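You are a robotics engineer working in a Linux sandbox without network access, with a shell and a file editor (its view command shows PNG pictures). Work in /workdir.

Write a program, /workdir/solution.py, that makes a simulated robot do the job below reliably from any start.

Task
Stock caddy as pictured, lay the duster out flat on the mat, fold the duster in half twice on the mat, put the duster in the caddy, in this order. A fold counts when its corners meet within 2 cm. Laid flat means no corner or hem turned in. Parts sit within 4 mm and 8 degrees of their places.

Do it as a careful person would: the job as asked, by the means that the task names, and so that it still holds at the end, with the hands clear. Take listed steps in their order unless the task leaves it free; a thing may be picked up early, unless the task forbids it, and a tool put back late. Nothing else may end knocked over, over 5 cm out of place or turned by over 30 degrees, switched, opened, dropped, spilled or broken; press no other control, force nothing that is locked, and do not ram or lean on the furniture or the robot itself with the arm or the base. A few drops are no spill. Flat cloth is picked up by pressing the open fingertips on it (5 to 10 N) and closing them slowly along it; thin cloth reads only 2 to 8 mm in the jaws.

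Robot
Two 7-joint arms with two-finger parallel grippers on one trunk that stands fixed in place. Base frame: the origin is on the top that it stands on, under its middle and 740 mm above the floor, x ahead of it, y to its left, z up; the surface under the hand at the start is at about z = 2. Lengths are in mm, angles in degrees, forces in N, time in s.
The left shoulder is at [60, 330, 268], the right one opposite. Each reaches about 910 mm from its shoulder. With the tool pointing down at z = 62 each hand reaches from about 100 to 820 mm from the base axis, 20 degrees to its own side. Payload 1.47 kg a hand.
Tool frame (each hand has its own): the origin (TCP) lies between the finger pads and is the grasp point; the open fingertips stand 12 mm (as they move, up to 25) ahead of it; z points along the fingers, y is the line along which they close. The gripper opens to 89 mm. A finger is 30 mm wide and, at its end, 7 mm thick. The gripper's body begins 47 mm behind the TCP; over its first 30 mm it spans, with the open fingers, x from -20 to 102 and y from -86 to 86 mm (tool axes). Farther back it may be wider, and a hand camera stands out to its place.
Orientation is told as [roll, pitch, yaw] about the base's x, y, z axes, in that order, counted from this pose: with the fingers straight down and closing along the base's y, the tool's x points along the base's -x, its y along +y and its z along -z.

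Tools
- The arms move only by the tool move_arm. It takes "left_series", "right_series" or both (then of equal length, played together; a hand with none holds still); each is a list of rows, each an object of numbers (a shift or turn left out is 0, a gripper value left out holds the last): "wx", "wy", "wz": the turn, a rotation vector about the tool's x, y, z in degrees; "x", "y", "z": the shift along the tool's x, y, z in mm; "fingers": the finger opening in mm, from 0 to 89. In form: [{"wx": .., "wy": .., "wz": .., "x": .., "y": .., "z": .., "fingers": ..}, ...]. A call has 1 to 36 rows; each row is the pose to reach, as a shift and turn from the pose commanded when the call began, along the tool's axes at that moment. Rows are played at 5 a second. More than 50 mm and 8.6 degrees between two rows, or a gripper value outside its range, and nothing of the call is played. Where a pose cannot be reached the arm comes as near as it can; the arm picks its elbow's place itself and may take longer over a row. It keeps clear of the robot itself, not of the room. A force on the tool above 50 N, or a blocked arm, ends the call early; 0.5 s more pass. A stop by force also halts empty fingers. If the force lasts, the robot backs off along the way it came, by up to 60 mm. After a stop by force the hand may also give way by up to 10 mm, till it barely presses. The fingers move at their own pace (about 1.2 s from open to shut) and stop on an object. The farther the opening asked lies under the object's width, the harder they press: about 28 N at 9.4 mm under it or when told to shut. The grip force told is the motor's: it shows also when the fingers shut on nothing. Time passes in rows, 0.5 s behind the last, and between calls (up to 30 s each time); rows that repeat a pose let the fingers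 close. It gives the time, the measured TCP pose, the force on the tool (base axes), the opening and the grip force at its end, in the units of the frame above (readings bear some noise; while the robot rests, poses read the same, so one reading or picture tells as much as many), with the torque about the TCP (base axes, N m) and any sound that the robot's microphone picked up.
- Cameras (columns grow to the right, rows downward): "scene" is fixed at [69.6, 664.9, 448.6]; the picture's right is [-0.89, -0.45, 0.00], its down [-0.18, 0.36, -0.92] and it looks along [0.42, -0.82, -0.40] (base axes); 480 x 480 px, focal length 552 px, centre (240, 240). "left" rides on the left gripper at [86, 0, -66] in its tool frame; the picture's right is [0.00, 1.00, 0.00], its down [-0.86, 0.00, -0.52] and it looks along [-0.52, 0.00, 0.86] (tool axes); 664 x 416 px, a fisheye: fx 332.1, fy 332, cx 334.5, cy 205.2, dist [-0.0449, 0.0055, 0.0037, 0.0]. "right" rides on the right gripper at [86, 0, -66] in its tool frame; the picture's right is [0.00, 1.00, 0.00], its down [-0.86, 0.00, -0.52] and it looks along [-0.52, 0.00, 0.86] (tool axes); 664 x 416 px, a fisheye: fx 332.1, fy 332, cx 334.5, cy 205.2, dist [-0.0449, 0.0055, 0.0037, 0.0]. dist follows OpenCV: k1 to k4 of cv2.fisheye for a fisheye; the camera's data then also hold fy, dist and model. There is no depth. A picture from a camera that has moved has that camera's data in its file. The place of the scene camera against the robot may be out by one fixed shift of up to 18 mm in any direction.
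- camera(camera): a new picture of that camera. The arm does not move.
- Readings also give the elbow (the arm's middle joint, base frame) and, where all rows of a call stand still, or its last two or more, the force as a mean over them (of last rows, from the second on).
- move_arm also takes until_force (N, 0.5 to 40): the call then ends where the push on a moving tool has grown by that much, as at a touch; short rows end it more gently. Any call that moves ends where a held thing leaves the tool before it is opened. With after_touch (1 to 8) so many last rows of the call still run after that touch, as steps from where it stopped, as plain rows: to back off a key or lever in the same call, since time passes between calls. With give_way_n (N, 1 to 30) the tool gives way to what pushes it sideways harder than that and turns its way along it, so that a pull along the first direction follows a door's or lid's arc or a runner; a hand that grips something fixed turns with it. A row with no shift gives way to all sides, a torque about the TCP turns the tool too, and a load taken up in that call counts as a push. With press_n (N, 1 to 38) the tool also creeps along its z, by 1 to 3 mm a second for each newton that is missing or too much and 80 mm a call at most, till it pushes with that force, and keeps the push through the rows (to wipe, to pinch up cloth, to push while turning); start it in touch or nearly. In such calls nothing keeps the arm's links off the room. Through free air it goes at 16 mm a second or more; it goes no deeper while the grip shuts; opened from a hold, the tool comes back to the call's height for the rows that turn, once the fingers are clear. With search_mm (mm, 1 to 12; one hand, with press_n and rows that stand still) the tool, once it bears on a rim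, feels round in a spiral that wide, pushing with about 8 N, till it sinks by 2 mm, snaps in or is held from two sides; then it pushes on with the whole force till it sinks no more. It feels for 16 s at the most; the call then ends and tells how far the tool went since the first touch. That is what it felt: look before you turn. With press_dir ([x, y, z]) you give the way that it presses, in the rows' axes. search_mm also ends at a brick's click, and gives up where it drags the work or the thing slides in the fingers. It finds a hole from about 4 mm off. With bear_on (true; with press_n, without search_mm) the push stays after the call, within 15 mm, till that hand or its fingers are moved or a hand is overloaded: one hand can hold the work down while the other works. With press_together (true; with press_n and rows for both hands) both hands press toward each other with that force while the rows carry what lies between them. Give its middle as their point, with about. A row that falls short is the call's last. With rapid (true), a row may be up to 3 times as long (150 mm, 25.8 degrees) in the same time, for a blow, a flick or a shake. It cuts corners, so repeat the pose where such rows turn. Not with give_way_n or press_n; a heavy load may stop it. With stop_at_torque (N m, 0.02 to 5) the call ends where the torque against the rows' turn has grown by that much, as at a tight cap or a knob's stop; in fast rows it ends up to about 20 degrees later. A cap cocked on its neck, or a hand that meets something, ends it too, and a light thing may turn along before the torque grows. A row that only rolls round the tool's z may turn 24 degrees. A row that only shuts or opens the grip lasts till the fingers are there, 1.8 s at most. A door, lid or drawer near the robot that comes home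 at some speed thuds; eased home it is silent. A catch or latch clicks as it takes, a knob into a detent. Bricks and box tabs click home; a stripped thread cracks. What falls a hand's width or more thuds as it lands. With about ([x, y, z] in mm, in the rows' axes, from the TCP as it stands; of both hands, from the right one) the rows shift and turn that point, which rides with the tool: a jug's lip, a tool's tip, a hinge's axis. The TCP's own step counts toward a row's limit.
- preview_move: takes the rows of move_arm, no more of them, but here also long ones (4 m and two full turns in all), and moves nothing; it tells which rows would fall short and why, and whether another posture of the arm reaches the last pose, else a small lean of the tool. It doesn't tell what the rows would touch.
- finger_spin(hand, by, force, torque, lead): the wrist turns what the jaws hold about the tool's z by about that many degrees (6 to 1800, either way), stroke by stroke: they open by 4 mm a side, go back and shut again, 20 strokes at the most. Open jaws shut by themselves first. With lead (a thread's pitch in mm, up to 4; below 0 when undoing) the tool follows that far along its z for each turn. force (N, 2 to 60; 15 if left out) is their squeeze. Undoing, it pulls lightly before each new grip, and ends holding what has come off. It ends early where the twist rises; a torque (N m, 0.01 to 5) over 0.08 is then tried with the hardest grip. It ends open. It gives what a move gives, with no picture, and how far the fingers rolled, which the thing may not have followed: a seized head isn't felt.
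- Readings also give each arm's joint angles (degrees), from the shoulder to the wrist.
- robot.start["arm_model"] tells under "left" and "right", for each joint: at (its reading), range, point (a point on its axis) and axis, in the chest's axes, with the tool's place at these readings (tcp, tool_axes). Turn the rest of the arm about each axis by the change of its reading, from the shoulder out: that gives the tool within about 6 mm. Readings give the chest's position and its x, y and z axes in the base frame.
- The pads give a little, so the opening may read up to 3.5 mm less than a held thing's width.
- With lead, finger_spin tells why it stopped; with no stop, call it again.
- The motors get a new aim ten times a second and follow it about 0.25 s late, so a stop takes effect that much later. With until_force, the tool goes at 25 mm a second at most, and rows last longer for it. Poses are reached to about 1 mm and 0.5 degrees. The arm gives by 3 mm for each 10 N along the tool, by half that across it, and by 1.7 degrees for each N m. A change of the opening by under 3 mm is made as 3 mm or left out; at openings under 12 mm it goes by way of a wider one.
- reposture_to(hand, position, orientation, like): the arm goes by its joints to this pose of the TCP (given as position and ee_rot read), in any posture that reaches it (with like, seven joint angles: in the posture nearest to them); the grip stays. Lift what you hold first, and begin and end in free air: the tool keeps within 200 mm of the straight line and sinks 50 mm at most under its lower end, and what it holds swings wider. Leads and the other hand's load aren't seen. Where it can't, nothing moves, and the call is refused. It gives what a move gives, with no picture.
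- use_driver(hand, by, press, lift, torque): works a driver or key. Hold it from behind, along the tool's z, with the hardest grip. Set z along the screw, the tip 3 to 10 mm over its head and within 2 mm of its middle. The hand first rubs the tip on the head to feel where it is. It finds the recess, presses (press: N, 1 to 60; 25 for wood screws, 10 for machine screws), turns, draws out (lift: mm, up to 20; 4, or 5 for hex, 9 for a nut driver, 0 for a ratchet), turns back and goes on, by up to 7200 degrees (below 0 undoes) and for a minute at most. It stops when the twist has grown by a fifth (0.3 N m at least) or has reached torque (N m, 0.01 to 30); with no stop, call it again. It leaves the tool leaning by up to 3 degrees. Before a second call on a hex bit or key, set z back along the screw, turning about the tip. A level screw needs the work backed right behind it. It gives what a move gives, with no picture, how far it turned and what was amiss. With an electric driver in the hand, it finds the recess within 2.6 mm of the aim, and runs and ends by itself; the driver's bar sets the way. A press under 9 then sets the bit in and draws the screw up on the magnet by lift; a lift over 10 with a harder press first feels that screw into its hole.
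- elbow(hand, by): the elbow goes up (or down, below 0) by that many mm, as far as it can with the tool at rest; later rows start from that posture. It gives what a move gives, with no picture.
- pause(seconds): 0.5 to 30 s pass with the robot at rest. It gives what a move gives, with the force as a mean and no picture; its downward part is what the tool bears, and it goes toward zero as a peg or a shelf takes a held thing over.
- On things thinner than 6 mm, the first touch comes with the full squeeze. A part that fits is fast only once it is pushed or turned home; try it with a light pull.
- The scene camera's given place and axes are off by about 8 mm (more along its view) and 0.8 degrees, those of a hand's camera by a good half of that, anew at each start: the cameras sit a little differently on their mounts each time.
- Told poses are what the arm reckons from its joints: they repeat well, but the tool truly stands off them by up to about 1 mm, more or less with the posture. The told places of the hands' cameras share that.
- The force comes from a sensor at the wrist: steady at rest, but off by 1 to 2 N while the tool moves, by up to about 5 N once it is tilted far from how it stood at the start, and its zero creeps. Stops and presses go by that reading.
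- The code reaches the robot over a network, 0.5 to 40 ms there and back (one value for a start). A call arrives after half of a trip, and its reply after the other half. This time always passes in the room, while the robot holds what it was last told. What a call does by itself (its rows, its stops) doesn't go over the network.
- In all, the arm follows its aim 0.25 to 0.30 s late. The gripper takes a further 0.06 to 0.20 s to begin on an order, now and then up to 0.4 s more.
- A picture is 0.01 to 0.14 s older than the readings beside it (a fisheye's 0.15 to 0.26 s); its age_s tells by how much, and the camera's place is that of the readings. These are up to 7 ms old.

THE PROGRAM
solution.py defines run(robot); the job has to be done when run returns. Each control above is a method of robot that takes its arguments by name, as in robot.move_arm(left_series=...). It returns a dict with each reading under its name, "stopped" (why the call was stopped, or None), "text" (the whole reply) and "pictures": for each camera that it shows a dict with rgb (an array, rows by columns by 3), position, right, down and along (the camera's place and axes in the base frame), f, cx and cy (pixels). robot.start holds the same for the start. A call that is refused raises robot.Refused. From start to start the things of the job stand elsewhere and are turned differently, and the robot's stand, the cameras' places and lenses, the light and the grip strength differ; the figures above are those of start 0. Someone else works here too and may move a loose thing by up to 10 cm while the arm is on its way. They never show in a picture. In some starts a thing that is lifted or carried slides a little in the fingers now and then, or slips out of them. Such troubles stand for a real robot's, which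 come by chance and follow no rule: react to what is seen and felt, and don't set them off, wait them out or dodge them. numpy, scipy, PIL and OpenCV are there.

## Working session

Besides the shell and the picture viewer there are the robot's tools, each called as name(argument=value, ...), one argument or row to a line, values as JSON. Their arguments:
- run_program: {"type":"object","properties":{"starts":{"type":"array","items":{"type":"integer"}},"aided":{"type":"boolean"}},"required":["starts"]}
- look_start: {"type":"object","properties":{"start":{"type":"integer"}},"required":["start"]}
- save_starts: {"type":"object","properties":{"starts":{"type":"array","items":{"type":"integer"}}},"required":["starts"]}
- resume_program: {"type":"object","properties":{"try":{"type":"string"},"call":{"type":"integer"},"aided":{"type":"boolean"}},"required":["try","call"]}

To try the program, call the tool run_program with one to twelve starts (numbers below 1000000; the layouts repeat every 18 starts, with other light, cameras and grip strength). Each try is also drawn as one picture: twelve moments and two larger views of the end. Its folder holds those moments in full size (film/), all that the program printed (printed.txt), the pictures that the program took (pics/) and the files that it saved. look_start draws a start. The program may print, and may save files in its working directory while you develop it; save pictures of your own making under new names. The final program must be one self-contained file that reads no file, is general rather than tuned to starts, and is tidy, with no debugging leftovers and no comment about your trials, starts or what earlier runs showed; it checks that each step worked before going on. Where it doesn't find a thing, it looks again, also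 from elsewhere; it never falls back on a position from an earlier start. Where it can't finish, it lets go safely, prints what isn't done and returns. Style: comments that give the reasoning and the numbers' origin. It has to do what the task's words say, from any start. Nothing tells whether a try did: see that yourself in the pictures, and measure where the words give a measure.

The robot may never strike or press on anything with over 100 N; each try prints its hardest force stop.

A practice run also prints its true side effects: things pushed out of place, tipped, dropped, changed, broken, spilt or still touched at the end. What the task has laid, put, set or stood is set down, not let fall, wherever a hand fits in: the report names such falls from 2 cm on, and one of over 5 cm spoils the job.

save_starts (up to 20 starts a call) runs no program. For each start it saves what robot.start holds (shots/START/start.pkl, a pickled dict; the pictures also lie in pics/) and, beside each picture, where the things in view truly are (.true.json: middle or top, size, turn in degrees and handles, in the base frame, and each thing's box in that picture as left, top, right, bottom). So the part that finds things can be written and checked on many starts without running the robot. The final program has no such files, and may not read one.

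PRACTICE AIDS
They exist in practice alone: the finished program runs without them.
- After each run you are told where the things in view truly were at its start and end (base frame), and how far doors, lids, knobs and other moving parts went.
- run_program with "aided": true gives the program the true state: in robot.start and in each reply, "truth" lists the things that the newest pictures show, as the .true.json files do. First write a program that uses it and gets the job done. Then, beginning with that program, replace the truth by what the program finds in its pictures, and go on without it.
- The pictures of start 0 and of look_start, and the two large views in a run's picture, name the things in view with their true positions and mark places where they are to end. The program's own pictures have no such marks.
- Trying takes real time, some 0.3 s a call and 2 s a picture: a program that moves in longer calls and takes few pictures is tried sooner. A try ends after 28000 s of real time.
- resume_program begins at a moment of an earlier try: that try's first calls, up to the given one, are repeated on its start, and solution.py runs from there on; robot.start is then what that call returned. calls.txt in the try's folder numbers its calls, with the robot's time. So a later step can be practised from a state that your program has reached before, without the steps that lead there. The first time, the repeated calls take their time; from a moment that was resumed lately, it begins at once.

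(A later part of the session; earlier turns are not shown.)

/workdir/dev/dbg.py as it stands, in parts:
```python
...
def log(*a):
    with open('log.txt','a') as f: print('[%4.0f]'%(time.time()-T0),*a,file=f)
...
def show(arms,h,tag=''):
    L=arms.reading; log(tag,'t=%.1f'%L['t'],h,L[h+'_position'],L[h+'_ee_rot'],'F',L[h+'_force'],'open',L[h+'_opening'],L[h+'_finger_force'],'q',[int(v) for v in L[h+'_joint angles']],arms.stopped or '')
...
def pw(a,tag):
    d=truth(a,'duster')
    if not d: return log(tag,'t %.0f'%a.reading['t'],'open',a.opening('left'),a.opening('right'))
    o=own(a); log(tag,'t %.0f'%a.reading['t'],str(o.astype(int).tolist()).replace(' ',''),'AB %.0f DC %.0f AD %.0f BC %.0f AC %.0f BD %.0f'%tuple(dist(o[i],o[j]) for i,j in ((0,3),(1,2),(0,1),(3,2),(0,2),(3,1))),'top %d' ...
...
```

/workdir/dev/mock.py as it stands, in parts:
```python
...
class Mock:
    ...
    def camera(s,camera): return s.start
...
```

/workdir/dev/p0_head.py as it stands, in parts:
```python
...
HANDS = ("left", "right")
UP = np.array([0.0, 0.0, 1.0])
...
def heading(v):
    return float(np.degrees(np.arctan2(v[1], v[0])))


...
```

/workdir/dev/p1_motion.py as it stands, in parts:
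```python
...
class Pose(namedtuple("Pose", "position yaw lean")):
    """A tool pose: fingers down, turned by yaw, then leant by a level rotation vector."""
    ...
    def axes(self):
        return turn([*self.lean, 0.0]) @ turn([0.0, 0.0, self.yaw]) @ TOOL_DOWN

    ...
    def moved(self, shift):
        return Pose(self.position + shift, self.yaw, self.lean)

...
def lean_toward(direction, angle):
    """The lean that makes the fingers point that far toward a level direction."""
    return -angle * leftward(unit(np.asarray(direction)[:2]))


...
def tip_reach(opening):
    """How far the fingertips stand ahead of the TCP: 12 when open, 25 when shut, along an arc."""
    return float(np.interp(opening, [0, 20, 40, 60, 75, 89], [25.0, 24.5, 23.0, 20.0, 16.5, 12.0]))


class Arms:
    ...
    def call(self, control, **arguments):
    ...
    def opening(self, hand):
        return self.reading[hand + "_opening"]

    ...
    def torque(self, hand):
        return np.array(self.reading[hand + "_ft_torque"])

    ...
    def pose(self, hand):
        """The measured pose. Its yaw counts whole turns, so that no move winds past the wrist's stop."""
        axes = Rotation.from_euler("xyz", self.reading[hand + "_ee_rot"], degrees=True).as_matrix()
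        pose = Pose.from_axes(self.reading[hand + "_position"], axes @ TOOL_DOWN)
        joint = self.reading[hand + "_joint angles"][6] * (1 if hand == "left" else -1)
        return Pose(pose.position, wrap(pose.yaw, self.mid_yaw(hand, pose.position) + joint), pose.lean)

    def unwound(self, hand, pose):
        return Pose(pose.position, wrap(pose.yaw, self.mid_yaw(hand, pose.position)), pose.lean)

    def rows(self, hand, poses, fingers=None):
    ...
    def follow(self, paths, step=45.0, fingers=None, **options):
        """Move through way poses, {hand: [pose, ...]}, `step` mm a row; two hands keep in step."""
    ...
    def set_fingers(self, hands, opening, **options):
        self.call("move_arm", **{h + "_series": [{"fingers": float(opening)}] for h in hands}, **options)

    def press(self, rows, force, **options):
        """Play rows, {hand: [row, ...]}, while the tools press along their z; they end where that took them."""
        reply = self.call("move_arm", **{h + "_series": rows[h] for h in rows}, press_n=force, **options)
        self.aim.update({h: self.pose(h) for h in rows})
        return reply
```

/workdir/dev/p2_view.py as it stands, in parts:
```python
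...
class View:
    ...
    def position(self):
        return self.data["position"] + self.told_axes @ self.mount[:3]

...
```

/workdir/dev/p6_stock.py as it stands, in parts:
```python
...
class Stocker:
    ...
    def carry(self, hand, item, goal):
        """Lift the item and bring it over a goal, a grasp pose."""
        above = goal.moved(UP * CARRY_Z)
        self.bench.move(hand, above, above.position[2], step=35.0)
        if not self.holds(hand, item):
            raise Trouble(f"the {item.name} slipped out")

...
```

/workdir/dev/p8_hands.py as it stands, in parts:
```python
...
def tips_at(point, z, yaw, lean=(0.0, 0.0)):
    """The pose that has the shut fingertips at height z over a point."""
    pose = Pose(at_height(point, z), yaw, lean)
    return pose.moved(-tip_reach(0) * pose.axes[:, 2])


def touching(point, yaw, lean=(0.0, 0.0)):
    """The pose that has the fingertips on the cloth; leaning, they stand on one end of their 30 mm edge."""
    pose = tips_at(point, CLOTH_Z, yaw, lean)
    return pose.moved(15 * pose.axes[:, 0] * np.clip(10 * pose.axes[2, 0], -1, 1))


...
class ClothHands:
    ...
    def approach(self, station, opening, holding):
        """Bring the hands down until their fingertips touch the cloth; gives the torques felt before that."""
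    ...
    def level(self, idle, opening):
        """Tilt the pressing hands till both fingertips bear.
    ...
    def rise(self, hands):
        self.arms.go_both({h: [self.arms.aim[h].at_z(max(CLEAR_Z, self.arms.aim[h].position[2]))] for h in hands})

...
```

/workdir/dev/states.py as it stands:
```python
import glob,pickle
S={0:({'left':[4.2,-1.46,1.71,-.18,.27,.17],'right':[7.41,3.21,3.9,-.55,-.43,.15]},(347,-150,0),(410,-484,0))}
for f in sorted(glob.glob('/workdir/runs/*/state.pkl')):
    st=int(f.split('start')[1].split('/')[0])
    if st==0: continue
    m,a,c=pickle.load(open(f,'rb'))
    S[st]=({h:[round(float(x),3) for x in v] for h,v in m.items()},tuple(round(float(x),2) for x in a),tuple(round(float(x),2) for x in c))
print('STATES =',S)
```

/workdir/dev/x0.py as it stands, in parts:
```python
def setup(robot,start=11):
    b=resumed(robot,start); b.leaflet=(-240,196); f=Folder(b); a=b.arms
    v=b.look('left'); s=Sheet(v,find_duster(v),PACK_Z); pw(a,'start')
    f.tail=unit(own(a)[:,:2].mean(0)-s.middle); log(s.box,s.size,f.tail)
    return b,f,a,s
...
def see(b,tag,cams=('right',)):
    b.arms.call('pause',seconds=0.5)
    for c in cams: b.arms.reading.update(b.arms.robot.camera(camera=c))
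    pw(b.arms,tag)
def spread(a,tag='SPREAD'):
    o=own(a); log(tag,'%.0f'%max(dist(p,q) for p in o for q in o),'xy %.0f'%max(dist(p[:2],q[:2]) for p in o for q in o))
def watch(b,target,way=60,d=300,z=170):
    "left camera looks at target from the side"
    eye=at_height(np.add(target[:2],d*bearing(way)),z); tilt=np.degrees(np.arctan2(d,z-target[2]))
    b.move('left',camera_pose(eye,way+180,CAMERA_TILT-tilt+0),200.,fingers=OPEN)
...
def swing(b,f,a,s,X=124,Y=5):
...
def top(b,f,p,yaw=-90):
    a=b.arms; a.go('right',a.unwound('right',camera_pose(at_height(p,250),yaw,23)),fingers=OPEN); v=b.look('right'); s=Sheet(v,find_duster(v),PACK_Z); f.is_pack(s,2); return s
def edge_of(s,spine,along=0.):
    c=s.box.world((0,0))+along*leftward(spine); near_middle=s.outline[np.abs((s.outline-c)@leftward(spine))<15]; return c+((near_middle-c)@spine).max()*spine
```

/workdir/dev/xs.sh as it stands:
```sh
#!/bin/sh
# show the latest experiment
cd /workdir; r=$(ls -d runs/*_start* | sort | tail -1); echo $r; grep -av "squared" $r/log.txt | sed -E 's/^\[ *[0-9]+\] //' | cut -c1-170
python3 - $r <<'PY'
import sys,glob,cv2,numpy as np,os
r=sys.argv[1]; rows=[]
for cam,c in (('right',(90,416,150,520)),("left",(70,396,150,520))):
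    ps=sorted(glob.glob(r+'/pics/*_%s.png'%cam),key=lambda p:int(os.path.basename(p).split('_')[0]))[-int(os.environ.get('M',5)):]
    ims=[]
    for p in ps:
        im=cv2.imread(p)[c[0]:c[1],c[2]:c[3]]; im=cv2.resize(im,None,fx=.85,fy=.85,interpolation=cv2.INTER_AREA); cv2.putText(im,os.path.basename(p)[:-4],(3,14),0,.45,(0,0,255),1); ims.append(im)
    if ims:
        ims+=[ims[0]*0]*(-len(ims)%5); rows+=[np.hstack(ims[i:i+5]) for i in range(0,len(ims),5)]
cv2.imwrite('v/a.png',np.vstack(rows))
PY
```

```bash
cd /workdir; cat dev/q0_flat.py dev/p5_bench.py dev/dbg.py dev/d2.py dev/mk.sh
```

```text
# ---------------------------------------------------------------------------------------------
# Laying the duster flat on the mat
# ---------------------------------------------------------------------------------------------

class Flattener(Opener):
    """Takes the last ridges out of the open duster and draws it onto the mat."""

    def place(self):
        """Where its middle is to lie: near the mat's, but with its corner clear of the right arm's column."""
        corner = self.bench.mat.world((-SIDE / 2, -SIDE / 2))
        return self.bench.mat.world(np.full(2, np.clip(110 - self.arms.radius("right", corner), 6, 24)))

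    def on_mat(self, points):
        return (np.abs(self.bench.mat.local(points)) < MAT_SIZE / 2 - 3).all()

    def stretch_plans(self, sheet, hem):
        """Ways to press on both corners of a hem and draw them out and apart, till they face the other two."""
        corners = np.roll(sheet.quad, -hem, axis=0)
        # A corner may have no more than its flap free, so the fingertips stand at its very edge.
        points = [sheet.inside(corner + 14 * unit(far - corner), 7.0) for corner, far in (corners[:2], corners[1::-1])]
        along = unit(corners[2] - corners[3])
        forward = -leftward(along)

        def stations(way, twists, hem_middle, lean):
            line = way * (points[1] - points[0])
            start = Pair(np.mean(points, axis=0), heading(line), np.linalg.norm(line), 0, twists)
            angle = wrap(heading(way * along), start.heading)
            # The fingers end 10 mm farther apart than the hem lets them, slipping on it, so that it is taut.
            end = Pair(hem_middle - 7 * forward, angle, SIDE - 28 + 10, 0,
                       {h: twist + start.heading - angle for h, twist in twists.items()})
            return [pair.touching(lean_toward(forward, lean)) for pair in (start, end)]

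        for way, twists, drag, lean in product((1, -1), twist_choices(), (30, 20, 10, 3), (0, 15)):
            hem_middle = corners[2:].mean(0) + (SIDE + drag) * forward
            if drag < 5 or not self.on_mat(sheet.outline) or self.on_mat(hem_middle + 4 * forward):
                plan = partial(stations, way, twists, hem_middle, lean)
                yield drag / 10 - lean / 20, plan, plan

    def stretch(self, sheet, hem):
        """Gives where the duster then lies, or None if the hands have no room for it."""
        plan = self.best(self.stretch_plans(sheet, hem), 0.0)
        log('STRETCH',hem,plan and [{h[0]:p.position[:2].astype(int).tolist() for h,p in st.items()} for st in plan()])  #DBG
        if not plan:
            return None
        self.slide(*plan())
        return middle_of(plan()[1]) - SIDE / 2 * bearing(90 * hem)

    def draw_plans(self, sheet):
        """Ways to draw the open duster toward its place. Drawn from straight ahead of its middle, it doesn't turn."""
        def room(shift):
            return self.bench.room(at_height(sheet.outline[::20] + shift, 0.0))

        whole = self.place() - sheet.box[:2]
        least = min(room(0), room(whole), 3) - 3
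        toward_arm = self.arms.base["right"] - self.place()
        for shift in whole * list(product((1, 0.6, 0), (1, 0.6, 0.3, 0))):
            # The way along x counts double: there is more room for it before the duster is beside an arm.
            gain = np.abs(shift) @ (2, 1) / (np.abs(whole) @ (2, 1))
            if gain < 0.15 or min(room(share * shift) for share in np.linspace(0, 1, 9)) < least:
                continue
            ahead = shift / np.abs(Frame(0, 0, sheet.box.angle).local(shift)).max()
            for lead, hand, yaw, lean in product((120, 95, 70), HANDS, range(0, 360, 60), (0, 20)):
                start = touching(sheet.middle + lead * ahead, yaw, lean_toward(toward_arm, lean))
                start = self.arms.unwound(hand, start)
                stations = [{hand: start}, {hand: start.moved(at_height(shift, 0.0))}]
                merit = 2 * gain + lead / 30 - lean / 60 - abs(start.yaw - self.arms.aim[hand].yaw) / 600
                yield merit, stations.copy, stations

    def draw(self, sheet):
        """Gives where the duster then lies, or None if it can't be drawn onto the mat as it is.

        Its right hem has to be on the mat already. The mat's edge turns out what is tucked under behind that.
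        """
        leading = self.bench.mat.local(sheet.quad[[0, 3]])[:, 1].max()
        if self.on_mat(sheet.outline) or leading > MAT_SIZE[1] / 2 - 8:
            return None
        stations = self.best(self.draw_plans(sheet), 0.0)
        log('DRAW',stations and [{h[0]:p.position[:2].astype(int).tolist() for h,p in st.items()} for st in stations])  #DBG
        if not stations:
            return None
        self.slide(*stations)
        return sheet.middle + middle_of(stations[1]) - middle_of(stations[0])

    def iron_plans(self, sheet, k):
        """Ways to stand the shut fingertips on a corner's diagonal, just inside a flap of three strips."""
        outward = bearing(sheet.box.angle - 45 + 90 * k)
        tip = next((corner.point for corner in sheet.corners if dist(corner.point, sheet.quad[k]) < 40),
                   sheet.box.world(np.sign(sheet.box.local(sheet.quad[k])) * sheet.size / 2))
        for hand, side, inset in product(HANDS, (1, -1), (68, 80)):
            # With this lean the inner finger bears the push and the outer one skims the cloth.
            start = touching(tip - inset * outward, heading(outward) - 90 * side, lean_toward(outward, 2.0))
            start = self.arms.unwound(hand, start)
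            end = start.moved(at_height(OPEN / 2 * outward, tip_reach(OPEN) - tip_reach(0)))
            merit = -inset / 12 - abs(start.yaw - self.arms.aim[hand].yaw) / 300
            yield merit, [{hand: end}, {hand: start}].copy, (hand, start, side)

    def iron(self, sheet, corners):
        """Hold the cloth down with one finger and sweep the other out over each corner, which turns out a flap
        that lies on top. Gives where the duster lies, or None if the hands have room at none of them."""
        plans = [plan for k in corners if (plan := self.best(self.iron_plans(sheet, k), OPEN))]
        if corners: log('IRON',''.join(map(str,corners)),[(h[0],p.position[:2].astype(int).tolist(),int(p.yaw)) for h,p,_ in plans] or None)  #DBG
        for hand, start, side in plans:
            self.approach({hand: start}, 0.0, ())
            self.arms.press({hand: finger_rows(0.0, [0, 0, *np.linspace(12, OPEN, 14), OPEN], -side)}, PIN_FORCE)
            show(self.arms,hand,'  ironed')  #DBG
            self.rise([hand])
        return sheet.middle if plans else None

    def remedies(self, sheet, head):
        """What may help the duster as it shows, best first: (name, how often it is worth trying, step).

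        Stretching takes out ridges, which cost up to a quarter of its area, but nothing that is turned in.
        """
        if head is not None and sheet.share > 0.75:
            yield "head", 1, partial(self.stretch, sheet, head)
        turned_in = [k for k in range(4) if (sheet.blunt[k] > 20 or not sheet.sharp[k]) and sheet.blunt[k] < 65]
        if sheet.share > 0.8:
            yield "iron", 1, partial(self.iron, sheet, turned_in)
        if sheet.share > 0.88:
            yield "draw", 3, partial(self.draw, sheet)
        if sheet.share > 0.85 and self.on_mat(sheet.middle):
            # Where a whole strip is turned in, the rectangle is short instead of the corner blunt.
            lack = sheet.blunt + np.maximum(SIDE - sheet.size, 0).sum()
            doubtful = partial(self.iron, sheet, [k for k in range(4) if k in turned_in or lack[k] > 22])
            if turned_in:
                yield "iron", 2, doubtful
            if all(sheet.sharp):
                # A hem is drawn taut itself, and less firmly the two that it pulls along.
                short = np.maximum(SIDE - 8 - sheet.hems, 0)
                hems = sorted(range(4), key=lambda k: -short[k] - 0.7 * (short[k - 1] + short[k - 3]))
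                for hem in hems:
                    yield hem, 1, partial(self.stretch, sheet, hem)
                yield "iron", 3, doubtful
                yield "shortest", 1, partial(self.stretch, sheet, hems[0])

    def smooth(self, sheet):
        """Work on the duster that was just laid for as long as that may help; gives the last sight of it."""
        tried = Counter()
        head = None if self.tail is None else round(heading(-self.tail) / 90) % 4
        while not (sheet.is_flat() and self.on_mat(sheet.outline)):
            for name, most, step in self.remedies(sheet, head):
                if tried[name] < most and (middle := step()) is not None:
                    tried[name] += 1
                    break
            else:
                break
            sheet = self.look(middle)
        return sheet

    def lay_flat(self, middle, folded):
        """Work on the duster till it shows flat on the mat; gives that sight of it."""
        for _ in range(14):
            try:
                sheet = self.smooth(self.look(middle))
                if sheet.is_flat() and self.on_mat(sheet.outline):
                    return sheet
                middle = sheet.middle
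                middle, folded = self.unfold(sheet) if folded else self.open_further(sheet), False
            except Trouble as why:
                print(f"Trying again: {why}")
                log('TROUBLE',why)  #DBG
                self.set_down()
        raise Trouble("the duster would not lie flat on the mat")


# ---------------------------------------------------------------------------------------------
# The workbench: looking round, and keeping clear of what stands there
# ---------------------------------------------------------------------------------------------

# The leaflet stands behind the mat and the wall behind that; figures in the mat's frame, measured
# in pictures, with 8 mm to spare.
LEAFLET_FOOT, LEAFLET_LEAN, LEAFLET_TOP, LEAFLET_WIDTH = 192.0, 0.5, 270.0, 436.0
WALL = 390.0
MAST_RADIUS, ARM_RADIUS = 85.0, 100.0  # with the distance that the robot keeps from itself
NEAREST, FARTHEST = 185.0, 700.0       # the reach from an arm's base with the fingers down
TRAVEL_Z = 300.0                       # a TCP this high has the whole hand above the leaflet
# Places and yaws from which the right camera sees the whole of its side of the table.
OVERVIEWS = (((380, -310, 520), -90), ((380, -400, 500), -100), ((420, -220, 520), -120))


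def hand_points(pose, opening):
    """Points on the outside of a hand: fingers, linkage, body, camera and wrist."""
    tip, half = tip_reach(opening), opening / 2
    slabs = [((-15, 0, 15), half, tip), ((-15, 0, 15), half + 8, tip), ((-15, 0, 15), half + 14, tip - 18),
             ((-18, 0, 18), half + 28, tip - 38), ((-20, 20), half + 42, -47), ((-42, 42), 55, -77),
             ((70, 102), 25, -47), ((115,), 25, -90), ((-45, 45), 35, -200)]
    local = np.array([[x, side * y, z] for xs, y, z in slabs for x in xs for side in (-1, 1)])
    return pose.position + local @ pose.axes.T


def room_from(points, item, foot, axis):
    """How far points are from an item, taken as a cylinder."""
    along = (points - foot) @ axis
    aside = np.linalg.norm(points - foot - along[:, None] * axis, axis=1) - item.width / 2
    return float(np.max([aside, along - item.height, -along], axis=0).min())


def find_leaflet(view, mat):
    """Between which y of the mat's frame the leaflet stands, by the two green caddies in its lower row."""
    z, y = np.meshgrid(np.arange(0.0, 140.0, 2.0), np.arange(-400.0, 350.0, 2.0), indexing="ij")
    face = at_height(mat.world(np.stack([LEAFLET_FOOT + 8 + LEAFLET_LEAN * z, y], -1)), z)
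    places = sorted(y[patch].mean() for patch in patches(view.sample(caddy_mask(view), face) > 0.5, 700))
    if len(places) != 2 or abs(places[1] - places[0] - 200) > 30:
        return -LEAFLET_WIDTH / 2 - 60, LEAFLET_WIDTH / 2 + 10  # anywhere behind the mat
    middle = places[1] - 102.0
    return middle - LEAFLET_WIDTH / 2, middle + LEAFLET_WIDTH / 2


class Bench:
    """What the robot knows of its workbench, and its means of looking at it."""

    def __init__(self, robot):
        self.arms = Arms(robot)
        self.mounts = {h: np.zeros(6) for h in HANDS}
        self.mat = self.caddy = self.leaflet = None

    def look(self, *hands):
        """New views. A picture is up to 0.26 s older than its pose, so the arms come to rest first."""
        self.arms.call("pause", seconds=0.5)
        views = [View(self.arms.robot.camera(camera=h)["pictures"][h], self.mounts[h], self.arms.opening(h))
                 for h in hands]
        return views[0] if len(views) == 1 else views

    def room(self, points):
        """How far points are from the wall, the leaflet, the mast and the arms' columns."""
        x, y = self.mat.local(points).T
        z = points[:, 2]
        leaflet = np.max([0.9 * (LEAFLET_FOOT + LEAFLET_LEAN * z - x), z - LEAFLET_TOP,
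                          self.leaflet[0] - y, y - self.leaflet[1]], axis=0)
        columns = [np.linalg.norm(points[:, :2] - base, axis=1) - ARM_RADIUS for base in self.arms.base.values()]
        return float(np.min([WALL - x, leaflet, np.linalg.norm(points[:, :2], axis=1) - MAST_RADIUS, *columns]))

    def caddy_room(self, points):
        """How far points are from the stocked caddy: from its walls, and from its row of items."""
        def outside(middle, size):
            return (np.abs(self.caddy.local(points) - middle) - np.divide(size, 2)).max(1)

        z = points[:, 2]
        walls = np.max([outside(CADDY_MIDDLE, CADDY_SIZE), -outside(TRAY_MIDDLE, TRAY_SIZE), z - CADDY_TOP], axis=0)
        items = np.maximum(outside((0, 0), (44, 215)), z - CADDY_FLOOR - max(item.height for item in ITEMS))
        return float(min(walls.min(), items.min()))

    def transit_height(self, hand, goal, least=160.0):
        """The lowest height from which the hand's way to a goal passes the leaflet."""
        now, goal = self.arms.aim[hand], self.arms.unwound(hand, goal)
        for height in np.arange(least, TRAVEL_Z + 30, 20.0):
            way = [now.toward(goal, share).at_z(height) for share in np.linspace(0, 1, 15)]
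            room = [self.room(hand_points(pose, OPEN)) for pose in way]
            if min(room) >= min(20.0, room[0], room[-1]):
                return height
        return TRAVEL_Z + 30

    def travel(self, hand, goal, height, **options):
        """Up to a height, across, and down to the goal; the way across bends round the arm's base."""
        arms = self.arms
        for last_try in (False, True):
            now = arms.aim[hand]
            start, end = (arms.drawn_in(hand, pose.at_z(max(height, pose.position[2])))
                          for pose in (now, arms.unwound(hand, goal)))
            half = start.toward(end, 0.5)
            short = min(280.0, max(arms.radius(hand, pose.position) for pose in (start, end))) - arms.radius(hand, half.position)
            half = half.moved(at_height(max(short, 0.0) * unit(half.position[:2] - arms.base[hand]), 0.0))
            # At full stretch the hand first rises as straight as it can, and comes down the same way.
            up, down = (arms.drawn_in(hand, low.at_z((low.position[2] + high.position[2]) / 2))
                        for low, high in ((now, start), (goal, end)))
            if arms.follow({hand: [up, start, half, end, down, goal]}, **options):
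                return
            if arms.stopped or last_try:
                raise Trouble(f"the {hand} hand did not arrive: {arms.stopped or 'out of reach'}")
            show(arms,hand,'SHORT of %s'%(goal,))  #DBG
            arms.square_up(hand, tolerance=5.0)

    def move(self, hand, goal, least=160.0, **options):
        self.travel(hand, goal, self.transit_height(hand, goal, least), **options)

    def parking(self, hand):
        """A pose out of the other hand's way."""
        side = 1 if hand == "left" else -1
        return Pose([360.0, 480.0 * side, TRAVEL_Z + 30], 150.0 * side)

    def park(self, hand):
        goal = self.parking(hand)
        if dist(self.arms.aim[hand].position, goal.position) > 10:
            self.travel(hand, goal._replace(yaw=self.arms.aim[hand].yaw) if self.arms.wrist(
                hand, goal.position, self.arms.aim[hand].yaw) < 140 else goal, 200.0)

    def relocate_caddy(self):
        """Find the caddy again by its outline, from above; it may have been moved, but hardly turned round."""
        for yaw, aside in ((-270, (0, 0)), (-180, (40, 100)), (-90, (40, -100))):
            eye = at_height(self.caddy.world(np.add(CADDY_MIDDLE, aside)), 400.0)
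            goal = camera_pose(eye, yaw, 15.0)
            outward = unit(goal.position[:2] - self.arms.base["right"])
            goal = goal.moved(at_height(outward * max(260 - self.arms.radius("right", goal.position), 0), 0.0))
            self.move("right", goal, TRAVEL_Z)
            view = self.look("right")
            caddy = caddy_by_outline(view, self.caddy)
            log('relocate',caddy and np.array(caddy)-self.caddy)  #DBG
            if caddy:
                self.caddy = caddy
                return view
        raise Trouble("the caddy was not found again")

    def relocate_leaflet(self):
        self.park("left")
        self.travel("right", camera_pose(*OVERVIEWS[0]), TRAVEL_Z, fingers=OPEN)
        self.leaflet = find_leaflet(self.look("right"), self.mat)

    def survey(self):
        """Find the mat and the caddy and calibrate both cameras; gives the left camera's views."""
        arms = self.arms
        arms.go_both({h: [arms.aim[h].at_z(max(arms.aim[h].position[2], TRAVEL_Z + 30))] for h in HANDS}, fingers=OPEN)
        mat = caddy = None
        for place, yaw in OVERVIEWS:
            arms.go_both({"left": [camera_pose((400, 150, 480), 90)], "right": [camera_pose(place, yaw)]})
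            left, right = ([view] for view in self.look(*HANDS))
            mat, caddy = mat or find_mat(right[0]), caddy or find_caddy(right[0])
            if mat and caddy:
                break
        else:
            raise Trouble("the mat and the caddy were not found")
        # Different yaws, heights and tilts separate the mount's six figures from one another.
        for yaw, tilt, height, aside in ((180, 20, 300, (60, 230)), (270, 8, 360, (20, 330)), (270, 25, 250, (0, 200))):
            holes = at_height(caddy.world((0, 0)), height - 30)
            over_holes = camera_pose(holes + at_height(bearing(-yaw) * (tilt - CAMERA_TILT) * 3, 0.0), -yaw, tilt)
            arms.go_both({"left": [camera_pose(at_height(mat.world(aside), height + 50), yaw, tilt)],
                          "right": [over_holes]})
            for views, view in zip((left, right), self.look(*HANDS)):
                views.append(view)
        self.mat, self.caddy = calibrate(self.mounts["right"], mat, right, caddy, right[1:])
        calibrate(self.mounts["left"], self.mat, left, self.caddy)  # by the mat alone
        self.leaflet = find_leaflet(right[0], self.mat)
        return left


import json, time, pickle
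T0=time.time()
def log(*a):
    with open('log.txt','a') as f: print('[%4.0f]'%(time.time()-T0),*a,file=f)
def truth(arms,n):
    r=None
    for t in arms.reading.get('truth',[]):
        if t['name']==n: r=t
    return r
def show(arms,h,tag=''):
    L=arms.reading; log(tag,'t=%.1f'%L['t'],h,L[h+'_position'],L[h+'_ee_rot'],'F',L[h+'_force'],'open',L[h+'_opening'],L[h+'_finger_force'],'q',[int(v) for v in L[h+'_joint angles']],arms.stopped or '')
def dus(arms,tag=''):
    d=truth(arms,'duster')
    if d: log(tag,'t=%.0f'%arms.reading['t'],'own',[[int(v) for v in c] for c in d['own_corners']],'open',d['lies_open'],'top',d['top_z'],{k:v for k,v in d.items() if k not in('name','own_corners','corners','lies_open','top_z','box','centre')} or '')
np.set_printoptions(precision=2,suppress=True,linewidth=250,legacy='1.25')
def resumed(robot,start):
    if 'arm_model' not in robot.start:
        robot.start['arm_model']={'left':{'point':[[60,330,0]]},'right':{'point':[[60,-330,0]]}}
    b=Bench(robot); m,mat,caddy=STATES[start]
    for h in HANDS: b.mounts[h][:]=m[h]
    b.leaflet=(-240,212); b.mat=Frame(*mat); b.caddy=Frame(*caddy)
    return b
def own(arms): return np.array(truth(arms,'duster')['own_corners'])
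def pw(a,tag):
    d=truth(a,'duster')
    if not d: return log(tag,'t %.0f'%a.reading['t'],'open',a.opening('left'),a.opening('right'))
    o=own(a); log(tag,'t %.0f'%a.reading['t'],str(o.astype(int).tolist()).replace(' ',''),'AB %.0f DC %.0f AD %.0f BC %.0f AC %.0f BD %.0f'%tuple(dist(o[i],o[j]) for i,j in ((0,3),(1,2),(0,1),(3,2),(0,2),(3,1))),'top %d'%d['top_z'],d['lies_open'],'open',a.opening('left'),a.opening('right'))
def logitem(arms,item,s):
    t=truth(arms,item.name)
    if s.score>0.3 and t:
        e=(s.foot+s.axis*item.height/2-t['centre'])[:2]
        if s.score<0.5 or s.axis[2]<.5 or np.abs(e).max()>2.5: log('  see',item.name,'%.2f'%s.score,e.round(1),'LYING' if s.axis[2]<.5 else '')
    elif s.score>0.3: log('  see',item.name,'%.2f'%s.score,s.foot.round(),'LYING' if s.axis[2]<.5 else '')
def run(robot):
    import traceback; log("clock",time.strftime("%H:%M:%S"))
    try: drive(robot)
    except Exception: log('CRASH',traceback.format_exc()[-900:])
def near(a,p):
    if not truth(a,'duster'): return ''
    d=np.linalg.norm(own(a)[:,:2]-p[:2],axis=1); return ' '.join('%s%d'%('ADCB'[k],d[k]) for k in np.argsort(d) if d[k]<60)
CAP=3900
class TimeUp(BaseException): pass
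def run(robot):
    import traceback; log("clock",time.strftime("%H:%M:%S"))
    try: drive(robot)
    except TimeUp: log('TIMEUP')
    except Exception: log('CRASH',traceback.format_exc()[-900:])
def variant(a,n): return int(abs(sum(a.robot.start['left_position'])+sum(a.robot.start['right_position']))*10+.5)%n
def rehearse(f,sheet):
    a=f.arms; spine=bearing(wrap(sheet.box.angle,heading(-f.tail),90.))
    plan,side=f.best(f.stow_plans(sheet,spine),SPINE_PINCH) or (None,0)
    if not plan: return sheet
    grip=plan()[0]['right']; end=sheet.middle+(HALF/2-2*STRIP)*spine
    st=[{'right':p} for p in (grip,plan()[1]['right'],*(tips_at(end-g*spine,MAT_Z+z,grip.yaw,lean_toward(-spine,15*(g>0))) for g,z in lay_path(2*STRIP)))]
    if f.leeway(st)<0: log('no rehearsal'); return sheet
    log('REHEARSE',side); f.take_spine(st[0],side); f.carry(st[1:3],step=18.); a.call('pause',seconds=2.5); pw(a,'hung')
    f.carry(st[3:],step=15.); pw(a,'down'); f.leave_spine(side)
    s=f.look(sheet.middle,330.,PACK_Z); f.is_pack(s,2); f.bench.park('left'); return s
def drive(robot):
    b=Bench(robot); a=b.arms
    views=b.survey(); log('t',b.arms.reading['t'],b.mat,b.caddy,b.leaflet)
    pickle.dump((b.mounts,tuple(b.mat),tuple(b.caddy)),open('state.pkl','wb'))
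    mid=find_duster(views[0])
    Stocker(b,views).stock()
    b.relocate_leaflet(); log('STOCKED',a.reading['t'],b.leaflet); f=Folder(b)
    f.put_away(np.array(mid,float)); log('DONE',a.reading['t'])
    for h in HANDS: b.park(h)
#!/bin/sh
# development build: all parts, the logging helpers and a driver
cd /workdir; python3 dev/states.py > /tmp/states.py; cat dev/p[0-9]_*.py dev/q[0-9]_*.py dev/dbg.py /tmp/states.py "$@" > solution.py 2>/dev/null; python3 -m py_compile solution.py && date
```

```bash
cd /workdir; cat >> dev/x0.py <<'EOF'
def e3(f,edge,spine,side,span=44.,gap=7.,force=8.,skim=0.4,stages=(30,18),most=13.):
    "pin and sweep with the outer finger kept on the mat"
    a=f.arms; h='right'; lean0=np.degrees(np.arcsin(4./(span+7)))
    g=a.unwound(h,touching(edge+(gap-span/2)*spine,heading(spine)-90*side,lean_toward(-spine,lean0))); g=g.moved(UP*2)
    f.level(f.approach({h:g},span,{'left'}),span)
    now=a.aim[h]; lean=np.degrees(np.arcsin(-now.axes[:2,2]@spine)); drop=(span+7)*np.sin(np.radians(lean)); log('lean %.1f drop %.1f'%(lean,drop))
    a.robot.camera(camera=h); drop=np.clip(drop,3.5,5.5)-skim; o=span
    for stop in (*stages,0):
        now=a.aim[h]; pin=now.position+now.axes@(0,-side*o/2,tip_reach(o))
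        os_=[o,o,*np.arange(o-3,max(stop,11),-3),*([stop]*2 if stop else [6,0,0,0])]; rows=[]
        for k,v in enumerate(os_):
            p=Pose(pin,now.yaw,lean_toward(-spine,min(np.degrees(np.arcsin(drop/(v+7))),most))); p=p.moved(-p.axes@(0,-side*v/2,tip_reach(v)-0.01*k))
            rows+=a.rows(h,[p],v)
        a.press({h:rows},force); o=stop; now=a.pose(h); show(a,h,'to %d pin %s T %s'%(stop,now.position+now.axes@(0,-side*a.opening(h)/2,tip_reach(a.opening(h))),a.torque(h))); a.robot.camera(camera=h)
    a.follow({h:[a.aim[h].moved(UP*z) for z in (2,4,6)]},fingers=0); pw(a,'shut'); return g
def hop(f,edge,spine,side,hang=108,**k):
    a=f.arms; g=e3(f,edge,spine,side,**k); p=a.aim['right'].position[:2]
    T=lambda go,z,lean:{'right':tips_at(p-go*spine,z,g.yaw,lean_toward(-spine,lean))}
    f.carry([T(60,110,0),T(140,150,15)],step=18.); a.call('pause',seconds=1.); see(f.bench,'hung',HANDS)
    f.carry([T(hang+14,hang,15),T(35,26,15),T(0,12,15)],step=15.); pw(a,'down')
    a.set_fingers(['right'],22.); f.rise(['right']); pw(a,'released'); spread(a)
EOF
cat > dev/x6.py <<'EOF'
def drive(robot):
    b,f,a,s=setup(robot)
    watch(b,(300,-90,20),80,380,300)
    O,fw,t=swing(b,f,a,s)
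    s=top(b,f,O-65*fw+65*t); e=edge_of(s,-t); log('edge',e)
    hop(f,e,-t,-1)
    s=top(b,f,O-65*fw+65*t)
EOF
sh dev/mk.sh dev/x0.py dev/x6.py
```

```text
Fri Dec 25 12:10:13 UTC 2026
```

resume_program(
  try="062_start11",
  call=297,
  aided=true,
)

```text
start 11: the program ran to its end; ended at 656 s after 44 calls; force stops 0; side effects: none; picture: runs/071_start11/film.png
truly, at the start (base frame, mm): screen spray middle [361.0, 156.0, 58.0], turned 170.0 degrees; swab tube middle [501.0, 218.0, 45.0], turned -132.0 degrees; air blower middle [475.0, 103.0, 54.0], turned -172.0 degrees; keyboard brush middle [462.0, 329.0, 48.0], turned 70.0 degrees; putty pot middle [610.0, 136.0, 30.0], turned -42.0 degrees; duster middle [212.0, 166.0, 19.0], its own corners [[318.0, 201.0, 17.0], [274.0, 137.0, 19.0], [102.0, 106.0, 1.0], [194.0, 235.0, 1.0]], 24% lying open; mat top [347.0, -150.0, 2.0], turned -90.0 degrees; caddy top [288.0, -475.0, 4.0], turned -90.0 degrees; leaflet middle [637.0, -175.0, 133.0], turned -89.0 degrees; red t-shirt middle [348.0, 587.0, 30.0], its own corners (two of the hem, then the upper outer ends) [[313.0, 598.0, 2.0], [323.0, 656.0, 2.0], [304.0, 619.0, 23.0], [383.0, 587.0, 2.0]], the middle of its top edge [381.0, 651.0, 2.0], 21% lying open
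truly, at the end (base frame, mm): screen spray middle [415.0, -386.0, 62.0], turned 140.0 degrees; air blower middle [414.0, -478.0, 58.0], turned 158.0 degrees; keyboard brush middle [415.0, -526.0, 52.0], turned 41.0 degrees; duster middle [267.0, -68.0, 7.0], its own corners [[192.0, -124.0, 2.0], [215.0, -135.0, 6.0], [195.0, -129.0, 8.0], [194.0, -123.0, 9.0]], 25% lying open; mat top [347.0, -150.0, 2.0], turned -90.0 degrees; caddy top [288.0, -475.0, 4.0], turned -90.0 degrees; leaflet middle [637.0, -175.0, 133.0], turned -89.0 degrees; caddy middle [317.0, -475.0, 15.0], turned -90.0 degrees
```

```bash
cd /workdir; M=8 sh dev/xs.sh
```

```text
runs/071_start11
clock 12:10:28
start t 577 [[202,-138,7],[211,-137,7],[485,-134,6],[476,-137,4]] AB 274 DC 274 AD 9 BC 10 AC 283 BD 265 top 18 0.5 open 88.9 21.6
Frame(x=343.39410400390625, y=-72.09092712402344, angle=-0.0696258544921875) [274.97 134.07] [ 0. -1.]
gathered t=596.6 right [460.7, -24.5, 28.3] [-1.7, -0.1, -0.1] F [1.0, 2.3, 4.9] open 13.3 3.0 q [25, 25, 12, 119, -11, 36, -134] 
pinched [2.5] from [13.3] t 605 [[202,-136,7],[211,-136,7],[482,-142,5],[473,-144,4]] AB 271 DC 271 AD 9 BC 9 AC 280 BD 262 top 19 0.49 open 88.9 2.5
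P [116.95 -19.97]
down t 616 [[197,-130,3],[209,-135,2],[198,-137,7],[199,-126,10]] AB 8 DC 12 AD 13 BC 11 AC 8 BD 16 top 26 0.26 open 88.9 2.5
released t 618 [[198,-130,3],[209,-135,2],[199,-137,8],[199,-127,10]] AB 8 DC 12 AD 12 BC 10 AC 9 BD 15 top 19 0.27 open 88.9 19.4
SPREAD 15 xy 13
  PACK 2 [3. 3.] 0.98
edge [268.38  -0.86]
  level r-0.0
lean 4.3 drop 3.8
to 30 pin [269.14 -35.3    5.42] T [-0.19  0.2  -0.02] t=634.8 right [269.1, -19.0, 27.9] [5.2, 0.1, -180.0] F [0.7, 1.6, 6.8] open 28.4 0.5 q [38, 8, 17, 144, -10, 31, 6
to 18 pin [269.32 -35.55   5.12] T [-0.13  0.23 -0.01] t=636.8 right [269.3, -23.8, 28.3] [7.9, 0.0, -179.9] F [0.8, 0.9, 9.1] open 16.9 0.7 q [39, 9, 17, 143, -12, 35, 6
to 0 pin [270.2  -39.32   7.42] T [-0.12  0.1  -0.04] t=639.0 right [270.2, -30.3, 30.8] [13.3, 0.0, 180.0] F [2.7, 1.6, 7.7] open 6.8 22.7 q [40, 10, 16, 140, -15, 42, 7
shut t 640 [[195,-130,3],[206,-135,2],[196,-136,6],[196,-127,9]] AB 7 DC 11 AD 12 BC 9 AC 7 BD 15 top 42 0.22 open 88.9 6.1
hung t 646 [[194,-179,46],[212,-169,37],[192,-187,51],[197,-187,51]] AB 10 DC 30 AD 22 BC 5 AC 10 BD 27 top 178 0.08 open 88.9 5.8
down t 649 [[192,-124,2],[215,-135,7],[195,-129,8],[194,-123,9]] AB 7 DC 21 AD 26 BC 6 AC 8 BD 24 top 42 0.23 open 88.9 6.1
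released t 652 [[192,-124,2],[215,-135,6],[195,-129,8],[194,-123,9]] AB 7 DC 21 AD 26 BC 6 AC 8 BD 24 top 31 0.25 open 88.9 22.0
SPREAD 26 xy 25
  PACK 2 [3. 5.] 0.951
```

View /workdir/v/a.png

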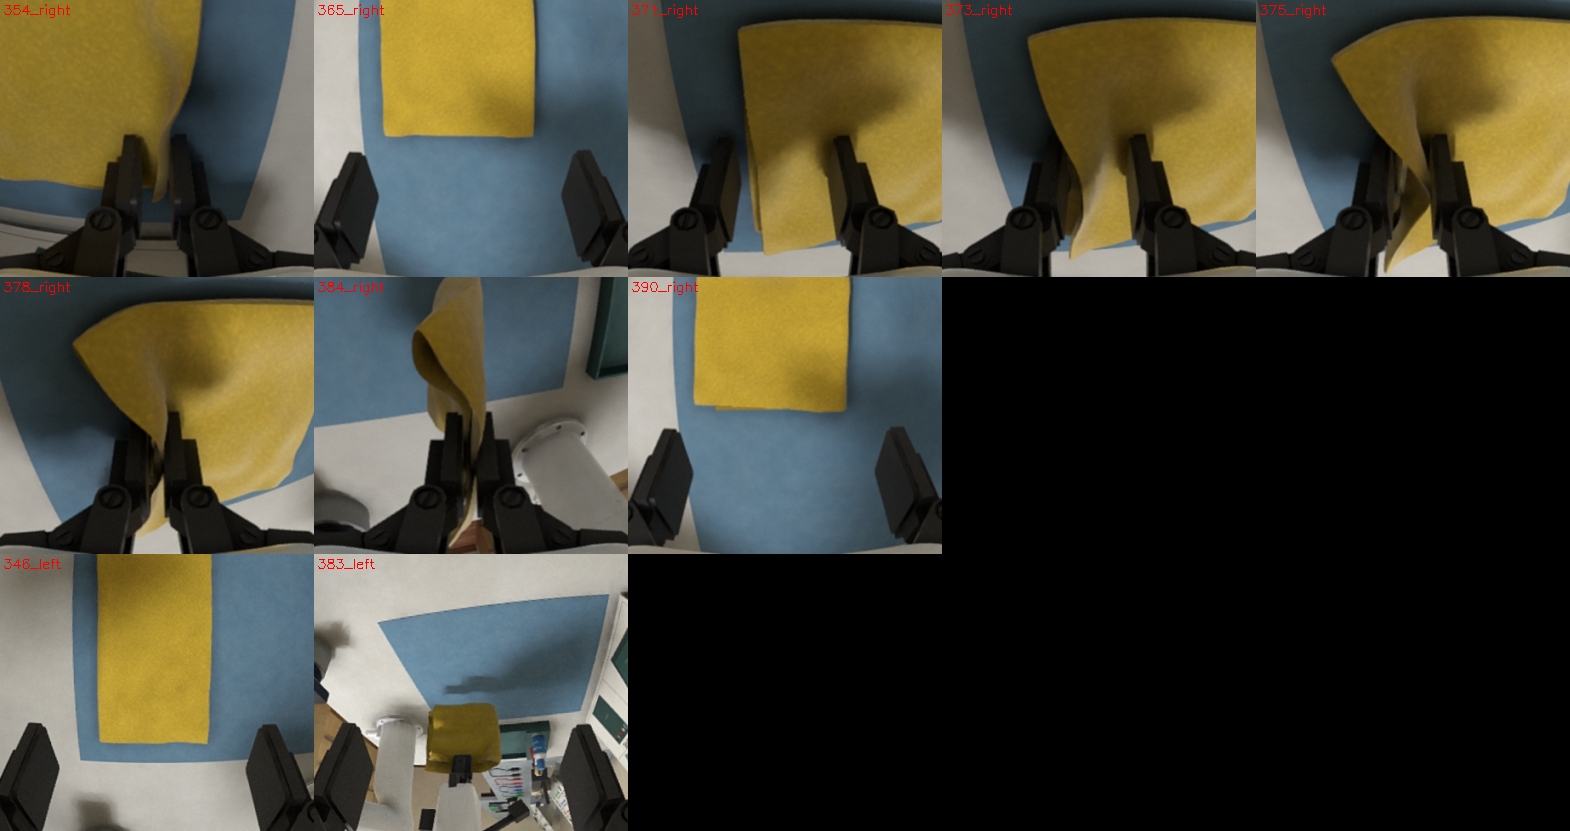

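```bash
cd /workdir; cat >> dev/x0.py <<'EOF'
def hop(f,edge,spine,side,hang=108,drag=40,**k):
    a=f.arms; g=e3(f,edge,spine,side,**k); p=a.aim['right'].position[:2]
    T=lambda go,z,lean:{'right':tips_at(p-go*spine,z,g.yaw,lean_toward(-spine,lean))}
    f.carry([T(60,110,0),T(hang+drag+20,150,15)],step=18.); a.call('pause',seconds=1.); see(f.bench,'hung',HANDS)
    f.carry([T(hang+drag,hang,15),T(drag+20,26,15)],step=15.); pw(a,'low')
    f.carry([T(drag-10,14,20)],step=10.); pw(a,'lower')
    f.carry([T(0,12,20)],step=10.); pw(a,'down')
    a.set_fingers(['right'],22.); f.rise(['right']); pw(a,'released'); spread(a)
EOF
cat > dev/x6.py <<'EOF'
def drive(robot):
    b,f,a,s=setup(robot)
    watch(b,(300,-90,20),100,330,230)
    O,fw,t=swing(b,f,a,s,X=121)
    s=top(b,f,O-65*fw+65*t); e=edge_of(s,-t,27.); log('edge',e)
    hop(f,e,-t,-1,stages=())
    s=top(b,f,O-65*fw+65*t)
EOF
sh dev/mk.sh dev/x0.py dev/x6.py
```

```text
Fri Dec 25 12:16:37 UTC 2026
```

resume_program(
  try="062_start11",
  call=297,
  aided=true,
)

```text
start 11: the program ran to its end; ended at 616 s after 17 calls; force stops 0; side effects: none; picture: runs/072_start11/film.png
truly, at the start (base frame, mm): screen spray middle [361.0, 156.0, 58.0], turned 170.0 degrees; swab tube middle [501.0, 218.0, 45.0], turned -132.0 degrees; air blower middle [475.0, 103.0, 54.0], turned -172.0 degrees; keyboard brush middle [462.0, 329.0, 48.0], turned 70.0 degrees; putty pot middle [610.0, 136.0, 30.0], turned -42.0 degrees; duster middle [212.0, 166.0, 19.0], its own corners [[318.0, 201.0, 17.0], [274.0, 137.0, 19.0], [102.0, 106.0, 1.0], [194.0, 235.0, 1.0]], 24% lying open; mat top [347.0, -150.0, 2.0], turned -90.0 degrees; caddy top [288.0, -475.0, 4.0], turned -90.0 degrees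; leaflet middle [637.0, -175.0, 133.0], turned -89.0 degrees; red t-shirt middle [348.0, 587.0, 30.0], its own corners (two of the hem, then the upper outer ends) [[313.0, 598.0, 2.0], [323.0, 656.0, 2.0], [304.0, 619.0, 23.0], [383.0, 587.0, 2.0]], the middle of its top edge [381.0, 651.0, 2.0], 21% lying open
truly, at the end (base frame, mm): screen spray middle [415.0, -386.0, 62.0], turned 140.0 degrees; swab tube middle [415.0, -428.0, 49.0], turned -161.0 degrees; air blower middle [414.0, -478.0, 58.0], turned 158.0 degrees; keyboard brush middle [415.0, -526.0, 52.0], turned 41.0 degrees; putty pot middle [414.0, -568.0, 34.0], turned -95.0 degrees; duster middle [269.0, -69.0, 7.0], its own corners [[198.0, -131.0, 3.0], [209.0, -136.0, 3.0], [201.0, -137.0, 8.0], [202.0, -127.0, 11.0]], 27% lying open; mat top [347.0, -150.0, 2.0], turned -90.0 degrees; caddy top [288.0, -475.0, 4.0], turned -90.0 degrees; leaflet middle [637.0, -175.0, 133.0], turned -89.0 degrees
```

```bash
cd /workdir; M=5 sh dev/xs.sh
```

```text
runs/072_start11
clock 12:16:53
start t 577 [[202,-138,7],[211,-137,7],[485,-134,6],[476,-137,4]] AB 274 DC 274 AD 9 BC 10 AC 283 BD 265 top 18 0.5 open 88.9 21.6
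Frame(x=343.39410400390625, y=-72.09092712402344, angle=-0.0696258544921875) [274.97 134.07] [ 0. -1.]
gathered t=596.2 right [460.3, -24.0, 28.6] [-1.8, -0.3, 0.2] F [0.4, 2.1, 5.2] open 13.0 3.5 q [25, 25, 12, 119, -11, 36, -134] 
pinched [2.5] from [13.0] t 604 [[202,-136,8],[211,-136,7],[483,-141,6],[473,-143,4]] AB 271 DC 272 AD 9 BC 10 AC 281 BD 262 top 19 0.49 open 88.9 2.5
P [116.68 -19.42]
down t 614 [[198,-131,3],[209,-135,2],[201,-137,8],[202,-126,10]] AB 9 DC 10 AD 12 BC 11 AC 8 BD 14 top 26 0.27 open 88.9 2.5
CRASH Traceback (most recent call last):
  File "solution.py", line 2324, in run
    try: drive(robot)
         ~~~~~^^^^^^^
  File "solution.py", line 2421, in drive
    O,fw,t=swing(b,f,a,s,X=121)
           ~~~~~^^^^^^^^^^^^^^^
  File "solution.py", line 2377, in swing
    a.set_fingers(["right"],20.); f.rise(["right"]); pw(a,'released'); spread(a)
                                  ~~~~~~^^^^^^^^^^^
  File "solution.py", line 1636, in rise
    self.arms.go_both({h: [self.arms.aim[h].at_z(max(CLEAR_Z, self.arms.aim[h].position[2]))] for h in hands})
    ~~~~~~~~~~~~~~~~~^^^^^^^^^^^^^^^^^^^^^^^^^^^^^^^^^^^^^^^^^^^^^^^^^^^^^^^^^^^^^^^^^^^^^^^^^^^^^^^^^^^^^^^^^
  File "solution.py", line 274, in go_both
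    raise Trouble(f"{' and '.join(paths)} hand did not arrive: {self.stopped or 'out of reach'}")
<run_path>.Trouble: right hand did not arrive: out of reach
```

View /workdir/v/a.png

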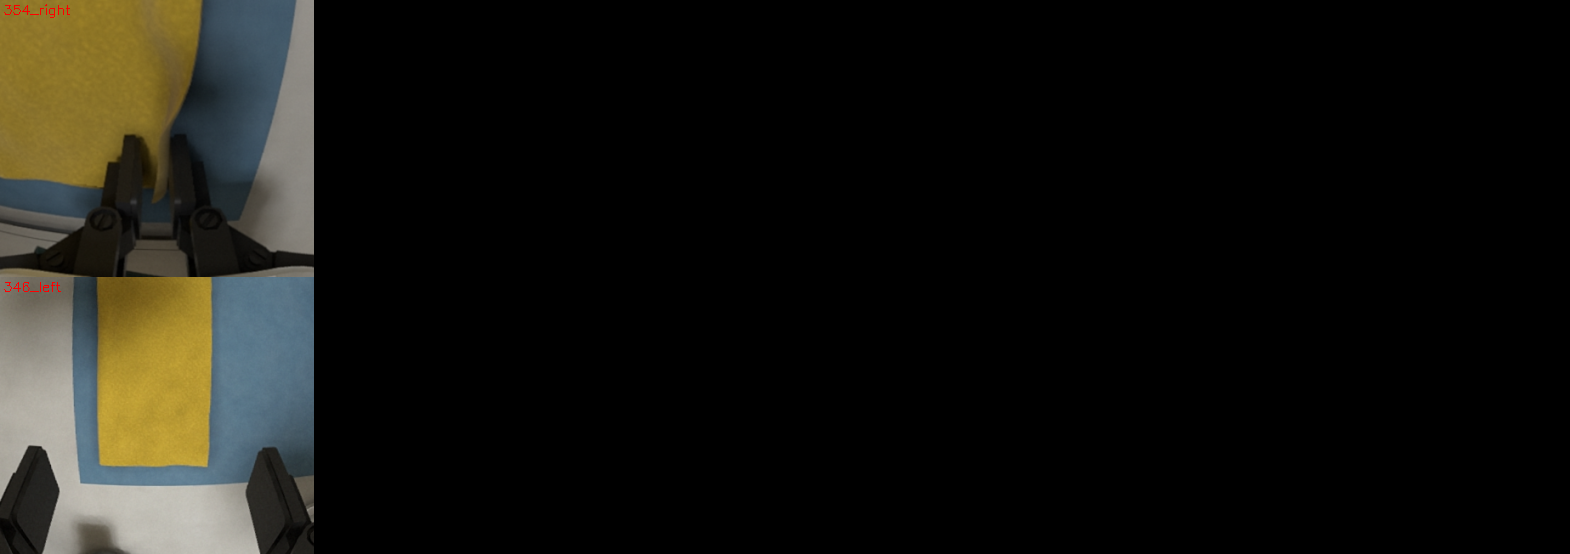

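```bash
cd /workdir; sed -i 's/watch(b,(300,-90,20),100,330,230)/watch(b,(300,-90,20),80,380,300)/' dev/x6.py; sh dev/mk.sh dev/x0.py dev/x6.py
```

```text
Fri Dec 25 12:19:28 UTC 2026
```

resume_program(
  try="062_start11",
  call=297,
  aided=true,
)

```text
start 11: the program ran to its end; ended at 654 s after 42 calls; force stops 0; side effects: none; picture: runs/073_start11/film.png
truly, at the start (base frame, mm): screen spray middle [361.0, 156.0, 58.0], turned 170.0 degrees; swab tube middle [501.0, 218.0, 45.0], turned -132.0 degrees; air blower middle [475.0, 103.0, 54.0], turned -172.0 degrees; keyboard brush middle [462.0, 329.0, 48.0], turned 70.0 degrees; putty pot middle [610.0, 136.0, 30.0], turned -42.0 degrees; duster middle [212.0, 166.0, 19.0], its own corners [[318.0, 201.0, 17.0], [274.0, 137.0, 19.0], [102.0, 106.0, 1.0], [194.0, 235.0, 1.0]], 24% lying open; mat top [347.0, -150.0, 2.0], turned -90.0 degrees; caddy top [288.0, -475.0, 4.0], turned -90.0 degrees; leaflet middle [637.0, -175.0, 133.0], turned -89.0 degrees; red t-shirt middle [348.0, 587.0, 30.0], its own corners (two of the hem, then the upper outer ends) [[313.0, 598.0, 2.0], [323.0, 656.0, 2.0], [304.0, 619.0, 23.0], [383.0, 587.0, 2.0]], the middle of its top edge [381.0, 651.0, 2.0], 21% lying open
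truly, at the end (base frame, mm): screen spray middle [415.0, -386.0, 62.0], turned 140.0 degrees; air blower middle [414.0, -478.0, 58.0], turned 158.0 degrees; keyboard brush middle [415.0, -526.0, 52.0], turned 41.0 degrees; duster middle [265.0, -72.0, 7.0], its own corners [[189.0, -130.0, 2.0], [203.0, -135.0, 3.0], [194.0, -130.0, 9.0], [193.0, -125.0, 10.0]], 26% lying open; mat top [347.0, -150.0, 2.0], turned -90.0 degrees; caddy top [288.0, -475.0, 4.0], turned -90.0 degrees; leaflet middle [637.0, -175.0, 133.0], turned -89.0 degrees; caddy middle [317.0, -475.0, 15.0], turned -90.0 degrees
```

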